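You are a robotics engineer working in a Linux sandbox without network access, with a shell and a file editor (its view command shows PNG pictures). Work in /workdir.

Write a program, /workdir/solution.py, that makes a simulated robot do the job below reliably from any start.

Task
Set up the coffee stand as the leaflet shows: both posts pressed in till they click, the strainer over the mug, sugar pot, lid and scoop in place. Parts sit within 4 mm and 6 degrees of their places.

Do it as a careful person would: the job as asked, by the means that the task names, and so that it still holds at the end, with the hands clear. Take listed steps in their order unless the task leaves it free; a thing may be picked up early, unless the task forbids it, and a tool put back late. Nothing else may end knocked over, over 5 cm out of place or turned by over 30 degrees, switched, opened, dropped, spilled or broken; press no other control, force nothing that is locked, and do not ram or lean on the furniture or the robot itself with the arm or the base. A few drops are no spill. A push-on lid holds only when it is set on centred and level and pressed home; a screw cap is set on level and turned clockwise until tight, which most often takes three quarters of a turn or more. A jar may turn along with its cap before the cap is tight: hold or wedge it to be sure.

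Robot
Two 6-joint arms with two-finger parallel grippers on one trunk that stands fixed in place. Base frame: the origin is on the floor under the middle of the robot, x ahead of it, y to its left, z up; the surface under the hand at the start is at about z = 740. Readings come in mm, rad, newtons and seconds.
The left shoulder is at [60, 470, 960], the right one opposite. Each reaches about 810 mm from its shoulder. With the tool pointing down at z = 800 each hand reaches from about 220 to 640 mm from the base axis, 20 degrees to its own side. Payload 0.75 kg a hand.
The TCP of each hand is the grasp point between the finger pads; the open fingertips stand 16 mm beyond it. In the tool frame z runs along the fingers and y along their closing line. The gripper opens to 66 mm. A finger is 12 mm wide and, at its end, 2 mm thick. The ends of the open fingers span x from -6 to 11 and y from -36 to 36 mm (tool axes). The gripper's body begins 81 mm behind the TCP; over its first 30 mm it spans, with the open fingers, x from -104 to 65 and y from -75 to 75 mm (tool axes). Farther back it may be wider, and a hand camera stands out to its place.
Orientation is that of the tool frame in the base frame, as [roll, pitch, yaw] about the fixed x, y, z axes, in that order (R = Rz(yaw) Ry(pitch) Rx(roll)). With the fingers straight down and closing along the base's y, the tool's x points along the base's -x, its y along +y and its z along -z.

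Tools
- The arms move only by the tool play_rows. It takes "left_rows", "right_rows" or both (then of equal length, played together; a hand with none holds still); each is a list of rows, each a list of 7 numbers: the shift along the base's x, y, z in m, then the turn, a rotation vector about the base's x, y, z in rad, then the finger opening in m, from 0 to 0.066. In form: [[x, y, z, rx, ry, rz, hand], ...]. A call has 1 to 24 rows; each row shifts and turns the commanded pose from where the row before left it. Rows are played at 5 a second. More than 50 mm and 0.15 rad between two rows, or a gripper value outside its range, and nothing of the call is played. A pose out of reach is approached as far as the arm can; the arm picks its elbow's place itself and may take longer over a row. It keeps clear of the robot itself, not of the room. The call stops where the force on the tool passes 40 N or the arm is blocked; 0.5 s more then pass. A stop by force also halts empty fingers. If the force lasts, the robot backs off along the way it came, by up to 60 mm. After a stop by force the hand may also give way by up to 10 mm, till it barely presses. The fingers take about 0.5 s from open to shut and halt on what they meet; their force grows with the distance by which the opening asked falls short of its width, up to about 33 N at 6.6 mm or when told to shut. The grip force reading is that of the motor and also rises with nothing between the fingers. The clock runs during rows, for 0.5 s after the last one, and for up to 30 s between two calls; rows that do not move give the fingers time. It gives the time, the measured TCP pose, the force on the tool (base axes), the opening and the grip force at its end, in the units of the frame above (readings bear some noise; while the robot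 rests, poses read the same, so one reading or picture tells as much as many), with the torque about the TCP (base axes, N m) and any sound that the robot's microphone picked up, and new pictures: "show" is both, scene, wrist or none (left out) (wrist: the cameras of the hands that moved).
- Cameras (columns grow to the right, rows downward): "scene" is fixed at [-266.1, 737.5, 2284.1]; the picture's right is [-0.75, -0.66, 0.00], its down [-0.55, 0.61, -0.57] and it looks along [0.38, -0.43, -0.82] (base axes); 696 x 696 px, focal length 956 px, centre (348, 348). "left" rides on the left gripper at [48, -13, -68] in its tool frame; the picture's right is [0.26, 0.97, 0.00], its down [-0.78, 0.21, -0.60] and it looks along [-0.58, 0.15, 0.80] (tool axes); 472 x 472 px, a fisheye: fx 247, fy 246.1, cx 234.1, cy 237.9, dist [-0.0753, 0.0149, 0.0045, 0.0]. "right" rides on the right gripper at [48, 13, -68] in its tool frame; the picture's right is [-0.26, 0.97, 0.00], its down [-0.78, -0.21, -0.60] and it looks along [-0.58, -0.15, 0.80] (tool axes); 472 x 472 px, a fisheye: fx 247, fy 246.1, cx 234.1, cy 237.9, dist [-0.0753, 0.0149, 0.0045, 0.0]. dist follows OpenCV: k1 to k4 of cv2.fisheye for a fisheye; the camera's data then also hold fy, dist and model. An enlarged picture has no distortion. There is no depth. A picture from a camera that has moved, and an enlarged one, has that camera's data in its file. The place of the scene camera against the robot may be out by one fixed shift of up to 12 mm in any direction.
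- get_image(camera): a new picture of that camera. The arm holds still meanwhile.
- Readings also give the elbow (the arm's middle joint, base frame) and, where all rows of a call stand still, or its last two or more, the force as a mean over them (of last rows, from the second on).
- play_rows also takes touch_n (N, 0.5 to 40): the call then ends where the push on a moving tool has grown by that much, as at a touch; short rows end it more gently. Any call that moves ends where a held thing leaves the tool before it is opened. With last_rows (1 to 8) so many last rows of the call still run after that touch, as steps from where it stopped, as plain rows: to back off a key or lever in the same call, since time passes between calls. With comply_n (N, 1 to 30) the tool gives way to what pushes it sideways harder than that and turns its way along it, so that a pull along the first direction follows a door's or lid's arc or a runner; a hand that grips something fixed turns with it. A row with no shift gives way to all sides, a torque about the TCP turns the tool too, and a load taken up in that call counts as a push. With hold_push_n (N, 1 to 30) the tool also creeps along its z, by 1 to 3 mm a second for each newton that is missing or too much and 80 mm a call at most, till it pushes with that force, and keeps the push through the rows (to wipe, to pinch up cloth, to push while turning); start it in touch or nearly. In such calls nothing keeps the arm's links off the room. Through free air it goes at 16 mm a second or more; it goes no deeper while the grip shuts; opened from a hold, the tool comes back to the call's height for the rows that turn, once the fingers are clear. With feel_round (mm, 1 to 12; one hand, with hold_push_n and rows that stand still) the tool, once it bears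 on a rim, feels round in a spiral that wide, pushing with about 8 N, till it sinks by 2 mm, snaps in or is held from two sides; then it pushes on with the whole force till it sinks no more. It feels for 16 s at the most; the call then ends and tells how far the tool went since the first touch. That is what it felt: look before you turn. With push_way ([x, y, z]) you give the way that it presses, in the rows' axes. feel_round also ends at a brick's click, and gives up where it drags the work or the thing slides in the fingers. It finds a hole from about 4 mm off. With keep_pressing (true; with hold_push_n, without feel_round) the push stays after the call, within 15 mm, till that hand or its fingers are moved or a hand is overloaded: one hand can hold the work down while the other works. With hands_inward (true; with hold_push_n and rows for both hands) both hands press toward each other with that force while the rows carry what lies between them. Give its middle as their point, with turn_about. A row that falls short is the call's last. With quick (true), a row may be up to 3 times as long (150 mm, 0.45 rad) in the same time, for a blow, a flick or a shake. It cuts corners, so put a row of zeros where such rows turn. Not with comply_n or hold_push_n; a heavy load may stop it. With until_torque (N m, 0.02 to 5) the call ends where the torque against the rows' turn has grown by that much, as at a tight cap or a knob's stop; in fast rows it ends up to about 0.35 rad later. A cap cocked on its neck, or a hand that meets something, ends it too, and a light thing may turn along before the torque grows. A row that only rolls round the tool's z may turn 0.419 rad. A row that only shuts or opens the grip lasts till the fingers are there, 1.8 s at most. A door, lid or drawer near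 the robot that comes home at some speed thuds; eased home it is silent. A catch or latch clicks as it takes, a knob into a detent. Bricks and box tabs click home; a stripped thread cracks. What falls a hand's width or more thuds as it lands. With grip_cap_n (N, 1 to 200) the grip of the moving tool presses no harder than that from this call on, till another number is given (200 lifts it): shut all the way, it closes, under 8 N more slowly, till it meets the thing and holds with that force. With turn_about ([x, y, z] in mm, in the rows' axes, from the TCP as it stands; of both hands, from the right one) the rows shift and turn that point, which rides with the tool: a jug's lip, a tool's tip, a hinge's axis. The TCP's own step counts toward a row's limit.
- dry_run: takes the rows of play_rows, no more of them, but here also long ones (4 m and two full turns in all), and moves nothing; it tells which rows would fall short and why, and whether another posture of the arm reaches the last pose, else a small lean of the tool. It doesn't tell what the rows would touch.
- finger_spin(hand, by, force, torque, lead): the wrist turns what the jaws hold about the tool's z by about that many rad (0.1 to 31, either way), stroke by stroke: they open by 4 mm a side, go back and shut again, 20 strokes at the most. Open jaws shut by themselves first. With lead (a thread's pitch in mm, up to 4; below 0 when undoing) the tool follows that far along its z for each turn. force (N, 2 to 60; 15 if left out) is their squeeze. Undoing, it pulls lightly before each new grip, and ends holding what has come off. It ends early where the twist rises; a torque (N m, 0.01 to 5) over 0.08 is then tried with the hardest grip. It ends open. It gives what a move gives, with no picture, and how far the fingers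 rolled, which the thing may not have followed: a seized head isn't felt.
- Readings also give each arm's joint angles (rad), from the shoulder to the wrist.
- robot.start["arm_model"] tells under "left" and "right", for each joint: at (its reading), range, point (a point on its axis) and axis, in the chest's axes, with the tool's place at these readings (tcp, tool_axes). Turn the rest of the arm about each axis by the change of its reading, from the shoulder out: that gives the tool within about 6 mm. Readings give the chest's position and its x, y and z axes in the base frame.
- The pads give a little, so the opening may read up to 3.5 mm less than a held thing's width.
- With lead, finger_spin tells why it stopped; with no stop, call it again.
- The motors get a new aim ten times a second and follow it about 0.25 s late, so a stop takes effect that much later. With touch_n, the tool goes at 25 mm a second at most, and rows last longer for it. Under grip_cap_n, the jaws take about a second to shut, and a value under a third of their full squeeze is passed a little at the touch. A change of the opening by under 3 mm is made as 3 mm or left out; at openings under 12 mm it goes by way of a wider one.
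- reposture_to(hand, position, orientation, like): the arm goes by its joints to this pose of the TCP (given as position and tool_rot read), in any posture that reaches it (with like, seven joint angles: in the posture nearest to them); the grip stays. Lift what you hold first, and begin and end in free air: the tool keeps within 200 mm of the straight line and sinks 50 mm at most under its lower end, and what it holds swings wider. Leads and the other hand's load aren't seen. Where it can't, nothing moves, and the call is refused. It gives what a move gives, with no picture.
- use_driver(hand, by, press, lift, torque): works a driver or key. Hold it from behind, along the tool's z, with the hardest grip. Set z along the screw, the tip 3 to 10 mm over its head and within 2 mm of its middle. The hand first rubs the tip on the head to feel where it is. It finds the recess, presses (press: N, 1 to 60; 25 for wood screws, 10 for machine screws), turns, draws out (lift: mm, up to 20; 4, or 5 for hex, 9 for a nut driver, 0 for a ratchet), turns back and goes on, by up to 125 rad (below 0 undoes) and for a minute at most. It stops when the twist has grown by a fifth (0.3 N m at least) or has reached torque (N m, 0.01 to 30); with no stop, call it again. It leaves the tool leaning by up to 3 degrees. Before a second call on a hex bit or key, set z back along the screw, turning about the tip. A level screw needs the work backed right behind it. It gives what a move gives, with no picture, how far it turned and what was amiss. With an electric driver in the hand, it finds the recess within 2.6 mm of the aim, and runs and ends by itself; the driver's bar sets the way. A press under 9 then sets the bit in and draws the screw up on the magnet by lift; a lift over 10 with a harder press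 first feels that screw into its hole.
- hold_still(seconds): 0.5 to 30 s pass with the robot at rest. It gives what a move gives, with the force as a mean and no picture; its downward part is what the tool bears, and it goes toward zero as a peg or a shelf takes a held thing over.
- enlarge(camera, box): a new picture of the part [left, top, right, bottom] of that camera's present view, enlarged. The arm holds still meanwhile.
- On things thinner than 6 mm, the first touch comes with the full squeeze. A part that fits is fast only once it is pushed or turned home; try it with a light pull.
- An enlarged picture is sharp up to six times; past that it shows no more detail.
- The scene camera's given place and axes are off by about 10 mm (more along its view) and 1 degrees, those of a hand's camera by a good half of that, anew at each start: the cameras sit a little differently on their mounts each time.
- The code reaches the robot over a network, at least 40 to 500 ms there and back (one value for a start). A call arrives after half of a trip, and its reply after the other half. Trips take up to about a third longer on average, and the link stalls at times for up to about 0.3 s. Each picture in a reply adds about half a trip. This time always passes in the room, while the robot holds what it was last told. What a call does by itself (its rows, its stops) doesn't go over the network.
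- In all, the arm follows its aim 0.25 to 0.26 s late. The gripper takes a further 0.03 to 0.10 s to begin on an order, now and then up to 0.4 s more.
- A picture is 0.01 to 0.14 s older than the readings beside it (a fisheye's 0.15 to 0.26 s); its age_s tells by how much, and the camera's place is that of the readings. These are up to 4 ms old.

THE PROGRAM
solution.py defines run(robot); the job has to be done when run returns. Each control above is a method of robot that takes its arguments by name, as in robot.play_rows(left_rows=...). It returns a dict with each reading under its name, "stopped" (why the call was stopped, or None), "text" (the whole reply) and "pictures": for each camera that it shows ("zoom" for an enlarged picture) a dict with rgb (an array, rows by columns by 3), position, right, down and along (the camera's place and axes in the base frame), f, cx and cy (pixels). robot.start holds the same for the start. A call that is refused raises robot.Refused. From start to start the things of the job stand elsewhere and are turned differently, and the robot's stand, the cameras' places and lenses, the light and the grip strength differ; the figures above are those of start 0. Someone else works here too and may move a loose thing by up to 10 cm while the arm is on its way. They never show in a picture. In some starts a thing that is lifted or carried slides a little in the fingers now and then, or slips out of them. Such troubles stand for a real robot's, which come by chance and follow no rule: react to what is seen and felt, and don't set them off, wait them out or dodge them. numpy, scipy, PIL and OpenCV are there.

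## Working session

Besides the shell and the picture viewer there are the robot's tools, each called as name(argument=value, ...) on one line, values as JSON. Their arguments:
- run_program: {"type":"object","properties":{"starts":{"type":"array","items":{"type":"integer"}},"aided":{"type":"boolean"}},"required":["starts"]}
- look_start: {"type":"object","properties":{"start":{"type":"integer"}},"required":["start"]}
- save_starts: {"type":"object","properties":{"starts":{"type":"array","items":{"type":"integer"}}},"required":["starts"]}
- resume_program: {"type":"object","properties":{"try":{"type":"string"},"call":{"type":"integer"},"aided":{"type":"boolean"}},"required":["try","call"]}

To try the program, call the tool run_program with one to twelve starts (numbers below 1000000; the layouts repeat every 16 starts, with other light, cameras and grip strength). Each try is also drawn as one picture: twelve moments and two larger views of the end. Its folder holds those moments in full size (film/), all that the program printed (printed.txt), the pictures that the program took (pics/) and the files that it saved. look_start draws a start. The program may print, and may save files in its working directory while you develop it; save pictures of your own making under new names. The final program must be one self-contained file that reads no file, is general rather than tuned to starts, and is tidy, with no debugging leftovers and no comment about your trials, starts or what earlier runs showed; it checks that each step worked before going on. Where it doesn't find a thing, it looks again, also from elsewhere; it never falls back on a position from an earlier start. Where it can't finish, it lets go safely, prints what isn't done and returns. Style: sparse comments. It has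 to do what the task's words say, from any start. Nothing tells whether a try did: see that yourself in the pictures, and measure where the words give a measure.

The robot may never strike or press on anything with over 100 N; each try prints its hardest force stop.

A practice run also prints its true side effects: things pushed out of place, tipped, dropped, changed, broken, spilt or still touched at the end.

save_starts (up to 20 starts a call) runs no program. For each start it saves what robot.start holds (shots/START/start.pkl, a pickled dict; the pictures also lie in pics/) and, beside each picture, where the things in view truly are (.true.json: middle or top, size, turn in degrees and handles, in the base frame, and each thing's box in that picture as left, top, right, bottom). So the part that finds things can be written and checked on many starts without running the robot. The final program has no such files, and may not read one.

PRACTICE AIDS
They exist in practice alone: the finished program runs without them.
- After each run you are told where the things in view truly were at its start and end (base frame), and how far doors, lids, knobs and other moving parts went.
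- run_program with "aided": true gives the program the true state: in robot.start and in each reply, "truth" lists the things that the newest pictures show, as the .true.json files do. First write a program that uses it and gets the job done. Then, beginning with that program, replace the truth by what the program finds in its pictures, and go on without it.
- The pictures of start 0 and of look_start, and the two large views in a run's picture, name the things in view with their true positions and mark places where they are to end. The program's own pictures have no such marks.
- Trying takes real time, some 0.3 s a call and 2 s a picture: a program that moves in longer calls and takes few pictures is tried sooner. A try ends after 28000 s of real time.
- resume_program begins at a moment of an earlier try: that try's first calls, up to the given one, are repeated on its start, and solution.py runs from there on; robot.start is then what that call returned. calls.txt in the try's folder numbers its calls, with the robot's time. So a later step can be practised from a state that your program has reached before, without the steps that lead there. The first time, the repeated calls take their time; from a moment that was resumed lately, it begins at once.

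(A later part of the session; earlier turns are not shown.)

```bash
cd /workdir; cat src/g_plan.py
```

```text
# ---------------------------------------------------------------- grips

LEANS = np.array([0, 10, 20, 28, 35, 41, 46, 51, -10, -20, -28, -35, -41, -46, -51]) * DEG
ALL_LEANS = np.r_[LEANS, np.array([62, 75, 90, 110, 130, -62, -75, -90, -110, -130]) * DEG]
HAND_CORNERS = np.vstack([list(itertools.product(*limits.T)) for limits in HAND_BOXES])
HAND_PROBES = np.array([(x, y, -72) for x in (-26, 26) for y in range(-77, 78, 22)] + [(x, y, -93) for y in (-24, 0, 24)
                       for x in (-50, -72, -94, -116)] + [(x, y, -68) for x in (45, 67) for y in (-25, 0, 25)], np.float32)


class Grip:
    """The tool's pose in a part's frame, the width there, the opening to come with, and the way back till clear."""

    def __init__(self, G, width, opening, cost, standoff):
        self.G, self.width, self.opening, self.cost, self.standoff = G, width, opening, cost, standoff


def pinches(kind, centre, closing, down, width, depth, cost=0.0, leans=LEANS, spare=8.0, askew=0):
    """Grips across width whose fingertips reach depth past the centre, the tool leaning about the closing line.

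    With askew there are also grips tipped sideways by that many degrees, which right the part as they shut."""
    grips, opening, centre = [], min(OPEN, width + 2 * spare), np.array(centre, float)
    for lean, flip in itertools.product(leans, (1, -1)):
        y, z = flip * closing, rotv(closing * lean) @ down
        reach = min(TIP, (depth - 5 * abs(math.sin(lean))) / max(math.cos(lean), 1e-3))
        G = pose(np.array([np.cross(y, z), y, z]).T, centre + z * (reach - TIP) - 2 * np.cross(y, z))
        P = apply(inv(G), kind.cloud)
        free = finger_gap(np.vstack([P, P + 12 * Z]), opening).min() > 2 and finger_gap(P, width).min() > -2.5
        if reach > -1 and free and body_gap(P).min() > 8:
            lane = (np.abs(P[:, 0]) < 25) & (np.abs(P[:, 1]) < opening / 2 + 15)
            standoff = max(30.0, TIP + 14 - P[lane, 2].min())
            grips.append(Grip(G, width, opening, cost, standoff))
            for tip in (askew, -askew) if askew and abs(lean) < 0.85 else ():
                swing = pose(rotv(np.cross(closing, down) * tip * DEG), centre - 1.5 * down) @ pose(p=-centre)
                grips.append(Grip(swing @ G, width, opening, cost + 2.5, standoff))
    return grips


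def around(degrees):
    return rot_z(degrees * DEG)[:, 0]


@functools.lru_cache(None)
def grips_of(kind):
    pinch, sets = functools.partial(pinches, kind), []
    if kind is MUG:
        sets = [pinch(42 * Z, around(a), -Z, 55.5, 15, abs(a) / 150, ALL_LEANS) for a in range(-60, 61, 15)]
        sets += [pinch(26.6 * around(a) + 50 * Z, around(a), -Z, 3, 7, 2, spare=7) for a in range(-45, 226, 15)]
    elif kind is POT:
        sets = [pinch(33 * Z, X, -Z, 49, 14, 0, ALL_LEANS, askew=10), pinch((23.4, 0, 41), X, -Z, 2.5, 7, 2, spare=7)]
    elif kind is LID:
        sets = [pinch(21 * Z, X, -Z, 15.8, 6, 0, ALL_LEANS, 7, 14)]
    elif kind is POST:
        sets = [pinch(z * Z, X, -Z, 17.2, 16, cost, ALL_LEANS) for z, cost in ((116, 0), (132, 0.3))]
        sets += [pinch(z * Z, X, Y, 17.2, 8, 0.8) for z in (80, 115)]
    elif kind is SCOOP:
        rolls = ((0, 5.2, 7), (12, 4.6, 5), (-12, 4.6, 5), (22, 3.7, 4.5), (-22, 3.7, 4.5), (32, 2.6, 4), (-32, 2.6, 4))
        sets = [pinch(z * Z, around(a + b), around(a + b + 90), 12, depth, abs(z - 45) / 60 + (a / 18) ** 2, spare=spare)
                for z in (12, 32, 45, 58) for a, depth, spare in rolls for b in (0, 180)]
        sets += [pinch(50 * Z, around(a + b), around(a + b + 90), 12, 7, 0.3, leans=np.array([0, 20, 35, 46, 56, -20, -35, -46, -56]) * DEG)
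                 for a in range(45, 136, 15) for b in (0, 180)]
        sets += [pinch(89 * Z, X, -Z, 30, 12, 0.3, LEANS[np.abs(LEANS) < 0.75])]
        sets += [pinch(89 * Z, rot_y(a * DEG)[:, 0], side * Y, 30, 5.2, 1.5 + (side < 0), spare=7)
                 for a in (0, 20, -20, 40, -40, 55, -55) for side in (1, -1)]
    elif kind is YOKE:
        sets = [pinch(33.3 * around(a) + 6 * Z, around(a), -Z, 11.5, 4, 0.2 + abs(a - 90) / 60) for a in (90, 65, 115, 50, 130)]
        sets += [pinch((x, 0, 6), Y, -Z, 32, 4, (x - 50) / 50) for x in (54, 66)] + [pinch((51.8, 0, 6), X, -Z, 48.5, 4, 0.3)]
    elif kind is STRAINER:
        sets = [pinch((0, -62, 6), rot_y(a * DEG)[:, 0], -rot_y(a * DEG)[:, 2], 11.4, 12, abs(a) / 40, ALL_LEANS)
                for a in (0, 15, -15, 30, -30, 45, -45)]
        sets += [pinch((0, -64, 6), rot_y(a * DEG)[:, 0], -rot_y(a * DEG)[:, 2], 11.4, 5, 1 + abs(a) / 40, spare=6)
                 for a in (0, 40, -40, 55, -55, 68, -68, 80, -80, 180)]
    return sum(sets, [])


@functools.lru_cache(None)
def pin_grips():
    """Grips on a post's pin with the fingertips just over its shoulder."""
    return pinches(POST, (SHOULDER + 6) * Z, X, -Z, 9.8, 5, -1.5)


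def symmetries(kind):
    count = kind.fold or 36
    return np.array([pose(rot_z(2 * PI * k / count)) for k in range(count)])


# ---------------------------------------------------------------- room to move

def headroom(tools, opening):
    """How high the fingertips and the rest of the hand stay over the table."""
    up, height = tools[..., 2, :3], tools[..., 2, 3] - TABLE_Z
    tips = np.minimum(7.9 * up[..., 0], -2.2 * up[..., 0]) - np.abs(up[..., 1]) * (opening / 2 + 1) + TIP * up[..., 2]
    return height + tips, height + (up @ HAND_CORNERS.T).min(-1)


def strain(arm, tools):
    """What these tool poses cost the arm; inf where it cannot work."""
    q = arm.solve(tools)
    cost = ((np.maximum(1.05 - q[..., 2], 0) / 0.36) ** 2 + 0.15 * q[..., 3] ** 2 + 1.6 * (1 + tools[..., 2, 2])
            + (np.maximum(0.75 - q[..., 4], 0) / 0.4) ** 2 + (np.maximum(np.abs(q[..., 5]) - 2.2, 0) / 0.6) ** 2
            + (np.maximum(q[..., 4] - 1.85, 0) / 0.3) ** 2)
    return np.where(within(q, np.array([0.1, 0.05, 0.14, 0.2, 0.07, 0.17])), cost, np.inf)


class Room:
    """The obstacles as points."""

    def __init__(self, points):
        self.points, self.tree = points, cKDTree(points)

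    def heights(self):
        heights = np.full((256, 400), TABLE_Z - 9, np.float32)
        np.maximum.at(heights, self.cells(self.points), self.points[:, 2])
        return cv2.dilate(heights, cv2.getStructuringElement(cv2.MORPH_CROSS, (3, 3)))

    @staticmethod
    def cells(P):
        return np.clip(P[..., 0] / 4, 0, 255).astype(int), np.clip(P[..., 1] / 4 + 200, 0, 399).astype(int)

    def blocked(self, tools):
        """A quick test of many tool poses for those whose hand is plainly in something."""
        P = HAND_PROBES @ tools[:, :3, :3].transpose(0, 2, 1) + tools[:, None, :3, 3]
        return (P[..., 2] < self.heights[self.cells(P)] + 6).any(1)

    def hand_gap(self, arm, q, opening):
        """The least room left around the fingers and, with an allowance, around the hand and forearm."""
        _, joints, T = arm.frames(q + arm.offsets)
        P = apply(inv(T), self.points[self.tree.query_ball_point(apply(T, -90 * Z), 175)])
        gap = min(40.0, finger_gap(P, opening).min(), body_gap(P).min() - 7) if len(P) else 40.0
        forearm = np.linspace(joints[2], joints[3], 10)
        return min(gap, self.tree.query(forearm, distance_upper_bound=100)[0].min() - 38)

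    def gap(self, arm, q, opening, load=None):
        """The same in travel, where the table and the load count too."""
        T = arm.tool_at(q)
        gap = min(self.hand_gap(arm, q, opening), *headroom(T, opening))
        if load is not None:
            P = apply(T, load)
            gap = min(gap, self.tree.query(P, distance_upper_bound=40)[0].min(), P[:, 2].min() - TABLE_Z)
        return gap


def find_way(world, arm, goal):
    """The lowest free joint path to goal: up, across and down. What is held upright stays so."""
    room, held = world.room(), arm.held
    load = apply(held.T, held.kind.cloud[::len(held.kind.cloud) // 250 + 1]) if held else None
    opening = arm.opening if held else max(arm.opening, arm.grip)
    A, B = arm.tool, arm.tool_at(goal)
    count = math.ceil(max(np.abs(goal - arm.q) * [600, 600, 500, 200, 200, 130]) / 16) + 2
    joints = np.linspace(arm.q, goal, count)
    across = np.array([arm.tool_at(q) for q in joints])
    wrists = across[:, :3, 3] - HAND * across[:, :3, 2]
    upright = held and max(tilt_of(A @ held.T), tilt_of(B @ held.T)) < 0.3
    if upright:
        ups = np.linspace((A @ held.T)[:3, 2], (B @ held.T)[:3, 2], count)
        across = np.array([pose(turn_between((T @ held.T)[:3, 2], unit(up)) @ T[:3, :3]) for T, up in zip(across, ups)])
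    ends = [room.gap(arm, q, opening, load) for q in (arm.q, goal)]
    best = (-np.inf, None)
    for level in (0, 800, 825, 855, 890, 930, 970, 1010, 1060, 1120, 1180):
        heights = np.linspace(max(A[2, 3], level), max(B[2, 3], level), count)
        if level and level < min(A[2, 3], B[2, 3]):
            continue
        up, down = np.arange(A[2, 3], heights[0] - 1, 15), np.arange(B[2, 3], heights[-1] - 1, 15)[::-1]
        k = np.r_[[0] * len(up), np.arange(count), [count - 1] * len(down)].astype(int)
        T, W = across[k], wrists[k] - arm.shoulder
        W[:, 2] = np.r_[up, heights, down] - HAND * T[:, 2, 2] - arm.shoulder[2]
        W[:, :2] *= np.minimum(1, np.sqrt(np.maximum(599 ** 2 - W[:, 2] ** 2, 1)) / np.hypot(W[:, 0], W[:, 1]))[:, None]
        T[:, :3, 3] = arm.shoulder + W + HAND * T[:, :3, 2]
        path = arm.solve(T)
        path[:, 3:] = joints[k, 3:] + wrap(path[:, 3:] - joints[k, 3:])
        path = np.clip(path, np.minimum(LOW, arm.q), np.maximum(HIGH, arm.q))
        if np.isnan(path).any() or np.abs(np.diff(path, axis=0)).max() > 0.6:
            continue
        gaps = np.array([room.gap(arm, q, opening, load) for q in path])
        first, last = len(up), len(up) + count - 1
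        run = np.arange(len(path)) * min(5.0, 0.3 * (norm(B[:3, 3] - A[:3, 3]) + 100 * norm(between(A, B)[3:])) / count)
        need = np.minimum(20, np.minimum(min(gaps[first], 20) + run - run[first], min(gaps[last], 20) + run[last] - run)) - 3
        need[:first + 1], need[last:] = min(ends[0], 9) - 3, min(ends[1], 9) - 3
        spare = (gaps - need).min()
        if spare >= 0:
            return path[1:]
        best = max(best, (spare if gaps[first + 1:last].min(initial=9) > 4 else -np.inf, path[1:]), key=lambda b: b[0])
    if best[0] < -9:
        raise Setback("no free way for the %s arm" % arm.side)
    return best[1]


# ---------------------------------------------------------------- routes

REGRIP = 3.0


class Spot:
    """A place for a part, given in its support's frame; depth is how far the part sinks into it."""

    def __init__(self, seat, support=None, depth=0.0, toll=0.0, clicks=False, rest=None):
        self.seat, self.support, self.depth, self.toll, self.clicks, self.rest = seat, support, depth, toll, clicks, rest

    @property
    def T(self):
        return self.support.T @ self.seat if self.support else self.seat

    @property
    def lift(self):
        return self.depth + (14 if self.depth else 24)

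    @property
    def exit(self):
        return self.lift * Z

    @property
    def guides(self):
        """The things by which the spot is aimed at."""
        return [thing for thing in (self.support.support, self.support) if thing] if self.support else []

    def turns(self, toll):
        return [Spot(self.seat @ pose(rot_z(a * DEG)), self.support, self.depth, toll) for a in range(15, 360, 15)]

    def holds(self, thing, mm=3.5, degrees=5.5):
        if thing.holder or any(known.T is None for known in (thing, *self.guides)):
            return False
        T, fold = inv(self.T) @ thing.T, thing.kind.fold
        twist = abs(wrap(yaw_of(T) * fold)) / max(1, fold)
        return norm(T[:3, 3]) < mm and tilt_of(T) < 5 * DEG and twist < degrees * DEG


class Bridge(Spot):
    """The yoke's place, on the shoulders of the two posts as they stand."""

    def __init__(self, base, posts):
        super().__init__(np.eye(4), base, 14.0)
        self.posts = posts

    @property
    def T(self):
        a, b = (apply(post.T, (SHOULDER + 8) * Z) for post in self.posts)
        return flat_pose(*((a + b) / 2 - 8 * Z), math.atan2(b[1] - a[1], b[0] - a[0]))

    @property
    def guides(self):
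        return [self.support] + self.posts


class Cradle(Spot):
    """The strainer's place: in the yoke's ring, facing the same way as the base."""

    def __init__(self, base, yoke):
        super().__init__(pose(p=YOKE_TOP * Z), yoke, SOCK)
        self.base = base

    @property
    def T(self):
        return flat_pose(*super().T[:3, 3], yaw_of(self.base.T))

    @property
    def guides(self):
        return [self.base, self.support]


class Stroke(Spot):
    """A place behind a thing for the foot of a held post, which from there draws the thing along by pull."""

    def __init__(self, thing, foot, pull, toll):
        super().__init__(inv(thing.T) @ pose(p=foot), thing, toll=toll)
        self.pull = pull

    @property
    def T(self):
        return pose(p=(*super().T[:2, 3], TABLE_Z + 3.5))

    @property
    def exit(self):
        return self.pull


def strokes(world, thing):
    """Ways to rake a thing to where a hand can take it."""
    room, cloud, grips = world.room(thing), thing.cloud, grips_of(thing.kind)
    ground, centre, pulls = cKDTree(room.points[:, :2]), cloud.mean(0), []
    for way in map(around, range(0, 360, 15)):
        lane = cloud[np.abs((cloud - centre) @ np.cross(Z, way)) < 12]
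        foot = centre + way * (((lane - centre) @ way).min() - 17)
        askew = thing.kind in (SCOOP, POST) and abs(way @ thing.T[:3, 2]) > 0.45
        for length in range(15, 130, 15):
            swept = np.vstack([cloud + way * length, foot - 8 * way, foot + way * length])
            if askew or ground.query(swept[:, :2])[0].min() < 12:
                break
            pulls.append((foot, way, length))
    if not pulls:
        return []
    spots = [Spot(shifted(thing.T, way * length)) for _, way, length in pulls]
    tools = np.array([s.T for s in spots])[:, None, None] @ symmetries(thing.kind)[:, None] @ np.array([g.G for g in grips])
    costs = grip_costs(world, room, spots, tools, grips).min((0, 2, 3))
    return [Stroke(thing, foot, way * (length + 6), max(costs[k - 1:k + 1]) + length / 40)
            for k, (foot, way, length) in enumerate(pulls) if length > 15 and np.isfinite(costs[k - 1:k + 1]).all()]


def table_spots(world, thing, room):
    """Free places on the table, at several yaws, where the thing can wait for a new grip."""
    kind = thing.kind
    rests = kind.rests + kind.falls * (thing.astray and thing.rest is None)
    if not rests:
        return []
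    grid = np.array(list(itertools.product(range(270, 640, 25), range(-330, 440, 25))), float)
    free = cKDTree(room.points[:, :2]).query(grid)[0] - norm(np.ptp(kind.hull @ rests[0][:2, :3].T, axis=0)) / 2.3
    reach = np.array([np.linalg.norm(grid - arm.shoulder[:2], axis=1) for arm in world.arms])
    merit = np.where(free > 18, np.minimum(free, 60), -np.inf)
    places = []
    for far in (reach.max(0), reach.max(0), reach.max(0), np.maximum(reach[0], 430), np.maximum(reach[1], 430)):
        score = merit - 0.5 * far - 0.05 * np.linalg.norm(grid - thing.middle[:2], axis=1)
        if np.isfinite(score.max()):
            places.append(grid[score.argmax()])
            merit[np.linalg.norm(grid - places[-1], axis=1) < 80] = -np.inf
    spots = []
    for place, (k, rest) in itertools.product(places, enumerate(rests)):
        upset = k >= len(kind.rests)
        for yaw in kind.yaws(rest, 30):
            T = flat_pose(*place, 0, yaw) @ rest
            T = shifted(T, np.r_[place - apply(T, kind.mid)[:2], 0])
            spots.append(Spot(T, toll=2.0 * upset, rest=None if upset else rest))
    return spots


def grip_costs(world, room, spots, tools, grips, held=False):
    """For each arm, spot, symmetry and grip: the cost of coming, gripping and lifting there.

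    If the thing is held, that is the last grip, and may be opened a little over the table."""
    width, standoff, price = np.array([((g.opening + g.width) / 2, g.standoff, g.cost) for g in grips]).T
    tips, body = headroom(tools, width)
    if held:
        short = np.clip(-tips[..., -1], 0, 9)
        tips[..., -1] += short
        body[..., -1] += short
    cost = np.full((2, *tips.shape), np.inf, np.float32)
    n, s, k = np.nonzero((tips > -1) & (body > 11) & (tools[..., 2, 2] < 0.1))
    poses = np.repeat(tools[None, n, s, k], 3, 0)
    poses[1, :, :3, 3] -= poses[1, :, :3, 2] * standoff[k, None]
    poses[2, :, :3, 3] += np.array([spot.exit for spot in spots])[n]
    for a, arm in enumerate(world.arms):
        i = np.flatnonzero(np.linalg.norm(poses[0, :, :3, 3] - HAND * poses[0, :, :3, 2] - arm.shoulder, axis=1) < 600)
        i = i[~room.blocked(poses[0, i]) & ~room.blocked(poses[1, i])]
        cost[a, n[i], s[i], k[i]] = strain(arm, poses[:, i]).max(0)
    return cost + (price / 2 + 0.06 * np.maximum(22 - body, 0)).astype(np.float32)


class Leg:
    """One carry: an arm takes a part at the tool pose pick and leaves it at spot, with the tool at drop.

    The cost and the stances (arm, joints, opening) are those of the whole route that it begins."""

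    def __init__(self, arm, grip, pick, spot, drop, cost, stances):
        self.arm, self.grip, self.pick, self.spot, self.drop = arm, grip, pick, spot, drop
        self.cost, self.stances = cost, stances

    def passes(self, points):
        room = Room(points)
        return all(room.hand_gap(*stance) > 6 for stance in self.stances)


def find_route(world, room, thing, goals, stops, shunned, grips=None, least_gap=2.5):
    """The first leg of the cheapest chain of carries that brings the thing to a goal, with new grips at stops."""
    grips = list(grips or grips_of(thing.kind))
    count = len(grips)
    if thing.holder:
        grips.append(Grip(inv(thing.T), thing.grip.width, thing.grip.opening, 0, thing.grip.standoff))
    spots = [Spot(thing.pose, None, thing.depth)] + goals + stops
    tools = np.array([s.T for s in spots])[:, None, None] @ symmetries(thing.kind)[:, None] @ np.array([g.G for g in grips])
    cost = grip_costs(world, room, spots, tools, grips, bool(thing.holder))
    for arm, T in shunned:
        cost[world.arms.index(arm)] += 3 * (np.abs(tools - T) < [0.2, 0.2, 0.2, 25]).all((-1, -2))
    checked = {}
    if thing.holder:
        held = world.arms.index(thing.holder), 0, 0, count
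        cost[:, 0] = np.inf
        cost[held], checked[held] = 0, []
    least, tolls = cost.min(2), np.array([s.toll for s in spots], np.float32)
    used = np.flatnonzero(np.isfinite(least).sum(1).max(0) > 1)
    fresh = np.where(used == count, np.inf, 0).astype(np.float32)
    for _ in range(600 if len(used) else 0):
        table = least[:, :, used]
        values = [np.where((np.arange(len(spots)) - 1) % len(spots) < len(goals), tolls, np.inf)]
        for _ in range(3 if stops else 0):
            onward = (table + values[-1][:, None]).min(1, keepdims=True) + fresh
            values.append(np.minimum(values[-1], (table + onward).min((0, 2)) + tolls + REGRIP))
            values[-1][0] = np.inf
        chain, node, total = [], 0, None
        while not 0 < node <= len(goals):
            arrive = table + values.pop()[:, None]
            options = table[:, node] + arrive.min(1) + (fresh if node else 0)
            a, k = np.unravel_index(options.argmin(), options.shape)
            if not np.isfinite(options[a, k]):
                return None
            total, after = total or float(options[a, k]), arrive[a, :, k].argmin()
            chain += [(a, n, cost[a, n, :, used[k]].argmin(), used[k]) for n in (node, after)]
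            node = after
        if all(index in checked for index in chain):
            start, end = chain[:2]
            leg = Leg(world.arms[start[0]], grips[start[3]], tools[start[1:]], spots[end[1]], tools[end[1:]], total,
                      sum((checked[index] for index in chain), []))
            leg.gap = least_gap  # dbg
            return leg
        for index in set(chain) - set(checked):
            a, n, _, k = index
            arm, T, grip = world.arms[a], tools[index[1:]], grips[k]
            poses = [shifted(T, -T[:3, 2] * grip.standoff * part) for part in (0, 0.5, 1)] + [shifted(T, spots[n].exit)]
            checked[index] = [(arm, q, grip.opening) for q in arm.solve(np.array(poses))]
            gap = min(room.hand_gap(*stance) for stance in checked[index])
            cost[index] += 0.15 * max(12 - gap, 0) if gap > least_gap else np.inf
            least[a, n, k] = cost[a, n, :, k].min()
    note("route: out of patience", len(used))
    return None
```

run_program(starts=[0,6,7,9], aided=true)

```text
start 0: the program ran to its end; ended at 846 s after 353 calls; force stops 0; side effects: none; picture: runs/015_start0/film.png
truly, at the start (base frame, mm): stand base middle [321.0, 48.0, 752.0], turned -58.0 degrees; coffee scoop middle [595.0, 57.0, 746.0], turned 5.0 degrees; enamel mug middle [508.0, 19.0, 768.0], turned -47.0 degrees; sugar pot middle [690.0, -341.0, 763.0], turned -139.0 degrees; sugar pot lid middle [369.0, -293.0, 753.0], turned -88.0 degrees; ring yoke middle [376.0, 293.0, 754.0], turned -108.0 degrees; flannel strainer middle [518.0, -257.0, 796.0], turned -43.0 degrees; turned post middle [620.0, 359.0, 827.0], turned -100.0 degrees; turned post middle [610.0, 300.0, 827.0], turned -100.0 degrees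; strainer beaker middle [534.0, -239.0, 780.0], turned -113.0 degrees; yoke rest middle [402.0, 258.0, 746.0], turned -66.0 degrees
truly, at the end (base frame, mm): stand base middle [320.0, 48.0, 752.0], turned -59.0 degrees; coffee scoop middle [395.0, -6.0, 800.0], turned -59.0 degrees; enamel mug middle [447.0, 26.0, 768.0], turned -58.0 degrees; sugar pot middle [346.0, -31.0, 781.0], turned -9.0 degrees; sugar pot lid middle [480.0, -255.0, 753.0], turned 31.0 degrees; ring yoke middle [376.0, 294.0, 754.0], turned -108.0 degrees; flannel strainer middle [518.0, -257.0, 796.0], turned -43.0 degrees; turned post middle [351.0, 17.0, 774.0], turned 125.0 degrees; turned post middle [272.0, 128.0, 829.0], turned 78.0 degrees
101 mug no hand can bring the mug there; 268 pot; 339 lid no hand can bring the lid there; 525 scoop; 582 post_b no hand can bring the post_b there; 726 post_a; 740 mug no hand can bring the mug there; 740 lid no hand can bring the lid there; 740 post_b no hand can bring the post_b there; 790 mug no hand can bring the mug there; 790 lid no hand can bring the lid there; 790 post_b no hand can bring the post_b there; Not done: the mug (no hand can bring the mug there)
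Not done: the lid (no hand can bring the lid there)
Not done: the post_b (no hand can bring the post_b there)
Not done: the yoke (it was not seen in its place)
Not done: the strainer (it was not seen in its place)

start 6: the program ran to its end; ended at 3399 s after 1747 calls; force stops 0; side effects: none; picture: runs/015_start6/film.png
truly, at the start (base frame, mm): stand base middle [543.0, 32.0, 752.0], turned 28.0 degrees; coffee scoop middle [501.0, 380.0, 746.0], turned 125.0 degrees; enamel mug middle [525.0, -337.0, 768.0], turned -104.0 degrees; sugar pot middle [346.0, 105.0, 763.0], turned 19.0 degrees; sugar pot lid middle [332.0, -134.0, 753.0], turned -132.0 degrees; ring yoke middle [434.0, 277.0, 755.0], turned 34.0 degrees; flannel strainer middle [589.0, -179.0, 796.0], turned -18.0 degrees; turned post middle [585.0, 315.0, 827.0], turned -94.0 degrees; turned post middle [581.0, 255.0, 827.0], turned -94.0 degrees; strainer beaker middle [596.0, -157.0, 780.0], turned -88.0 degrees; yoke rest middle [440.0, 328.0, 746.0], turned -72.0 degrees; peg block middle [581.0, 255.0, 751.0], turned -94.0 degrees
truly, at the end (base frame, mm): stand base middle [544.0, 31.0, 752.0], turned 28.0 degrees; coffee scoop middle [699.0, 90.0, 797.0], turned -22.0 degrees; enamel mug middle [517.0, 5.0, 786.0], turned 27.0 degrees; sugar pot middle [622.0, 54.0, 781.0], turned -149.0 degrees; sugar pot lid middle [621.0, 54.0, 811.0], turned -78.0 degrees; ring yoke middle [438.0, 268.0, 755.0], turned 27.0 degrees; flannel strainer middle [589.0, -179.0, 796.0], turned -18.0 degrees; turned post middle [590.0, 30.0, 774.0], turned 1.0 degrees; turned post middle [462.0, -12.0, 829.0], turned -88.0 degrees; yoke rest middle [441.0, 327.0, 746.0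], turned -73.0 degrees
168 mug; 394 pot; 502 lid; 732 scoop the scoop is nowhere to be seen; 1755 post_a the post_b did not get there; 2922 post_b; 3076 scoop the scoop is nowhere to be seen; 3131 post_a no hand can bring the post_a there; 3319 scoop the scoop is nowhere to be seen; 3351 post_a no hand can bring the post_a there; Not done: the scoop (the scoop is nowhere to be seen)
Not done: the post_a (no hand can bring the post_a there)
Not done: the yoke (it was not seen in its place)
Not done: the strainer (it was not seen in its place)

start 7: the program ran to its end; ended at 1292 s after 647 calls; force stops 0; side effects: none; picture: runs/015_start7/film.png
truly, at the start (base frame, mm): stand base middle [456.0, 89.0, 752.0], turned 157.0 degrees; coffee scoop middle [643.0, 197.0, 746.0], turned -11.0 degrees; enamel mug middle [375.0, -303.0, 768.0], turned -106.0 degrees; sugar pot middle [314.0, -108.0, 763.0], turned 57.0 degrees; sugar pot lid middle [607.0, -84.0, 753.0], turned -94.0 degrees; ring yoke middle [412.0, 288.0, 754.0], turned 64.0 degrees; flannel strainer middle [664.0, -197.0, 796.0], turned -20.0 degrees; turned post middle [596.0, 423.0, 827.0], turned -89.0 degrees; turned post middle [597.0, 363.0, 827.0], turned -89.0 degrees; yoke rest middle [465.0, 301.0, 746.0], turned -90.0 degrees
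truly, at the end (base frame, mm): stand base middle [455.0, 90.0, 752.0], turned 157.0 degrees; coffee scoop middle [363.0, 90.0, 800.0], turned 158.0 degrees; enamel mug middle [429.0, -163.0, 768.0], turned -144.0 degrees; sugar pot middle [388.0, 137.0, 781.0], turned -53.0 degrees; sugar pot lid middle [387.0, 138.0, 811.0], turned -53.0 degrees; ring yoke middle [488.0, 77.0, 900.0], turned -23.0 degrees; flannel strainer middle [619.0, -82.0, 774.0], turned -148.0 degrees; turned post middle [541.0, 54.0, 829.0], turned 172.0 degrees; turned post middle [434.0, 99.0, 829.0], turned -117.0 degrees
122 mug no hand can bring the mug there; 238 pot; 346 lid; 505 scoop; 854 post_b; 903 post_a; 996 yoke; 1212 strainer no hand can bring the strainer there; 1230 mug no hand can bring the mug there; 1230 strainer no hand can bring the strainer there; 1258 mug no hand can bring the mug there; 1258 strainer no hand can bring the strainer there; Not done: the mug (no hand can bring the mug there)
Not done: the strainer (no hand can bring the strainer there)

start 9: the program ran to its end; ended at 1037 s after 456 calls; force stops 0; side effects: none; picture: runs/015_start9/film.png
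truly, at the start (base frame, mm): stand base middle [488.0, -18.0, 752.0], turned -13.0 degrees; coffee scoop middle [484.0, 97.0, 746.0], turned 79.0 degrees; enamel mug middle [421.0, -295.0, 768.0], turned 114.0 degrees; sugar pot middle [625.0, -423.0, 763.0], turned -148.0 degrees; sugar pot lid middle [276.0, -313.0, 753.0], turned 18.0 degrees; ring yoke middle [336.0, 290.0, 746.0], turned 82.0 degrees; flannel strainer middle [576.0, -278.0, 796.0], turned 19.0 degrees; turned post middle [562.0, 321.0, 827.0], turned -82.0 degrees; turned post middle [570.0, 262.0, 827.0], turned -82.0 degrees; strainer beaker middle [569.0, -255.0, 780.0], turned -51.0 degrees; yoke rest middle [465.0, 200.0, 746.0], turned -90.0 degrees
truly, at the end (base frame, mm): stand base middle [488.0, -19.0, 752.0], turned -13.0 degrees; coffee scoop middle [578.0, -4.0, 800.0], turned -14.0 degrees; enamel mug middle [452.0, -21.0, 786.0], turned -13.0 degrees; sugar pot middle [562.0, -55.0, 781.0], turned -77.0 degrees; sugar pot lid middle [553.0, -181.0, 754.0], turned 155.0 degrees; ring yoke middle [336.0, 290.0, 746.0], turned 82.0 degrees; flannel strainer middle [576.0, -278.0, 796.0], turned 19.0 degrees; turned post middle [510.0, -24.0, 829.0], turned -138.0 degrees; turned post middle [396.0, 2.0, 829.0], turned -17.0 degrees; strainer beaker middle [569.0, -255.0, 780.0], turned -51.0 degrees; yoke rest middle [465.0, 200.0, 746.0], turned -90.0 degrees; peg block middle [571.0, 262.0, 751.0], turned -82.0 degrees; coffee stand leaflet middle [827.0, 11.0, 873.0], turned -90.0 degrees
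180 mug; 214 pot; 252 lid no hand can bring the lid there; 463 scoop; 577 post_a; 930 post_b it would not stay in its place; 975 lid no hand can bring the lid there; ^^^^^^^^^^^^^^
  File "solution.py", line 2111, in carry
    self.locate(thing, *(guide for goal in goals for guide in goal.guides))
    ~~~~~~~~~~~^^^^^^^^^^^^^^^^^^^^^^^^^^^^^^^^^^^^^^^^^^^^^^^^^^^^^^^^^^^^
  File "solution.py", line 1877, in locate
    self.search(thing)
    ~~~~~~~~~~~^^^^^^^
  File "solution.py", line 2371, in _se
    _search(j, t)
    ~~~~~~~^^^^^^
  File "solution.py", line 1861, in search
    point = last.T[:3, 3] if last in spots or (last and not last.support) else np.array([500, 0, TABLE_Z])
            ~~~~~~^^^^^^^
TypeError: 'NoneType' object is not subscriptable
```

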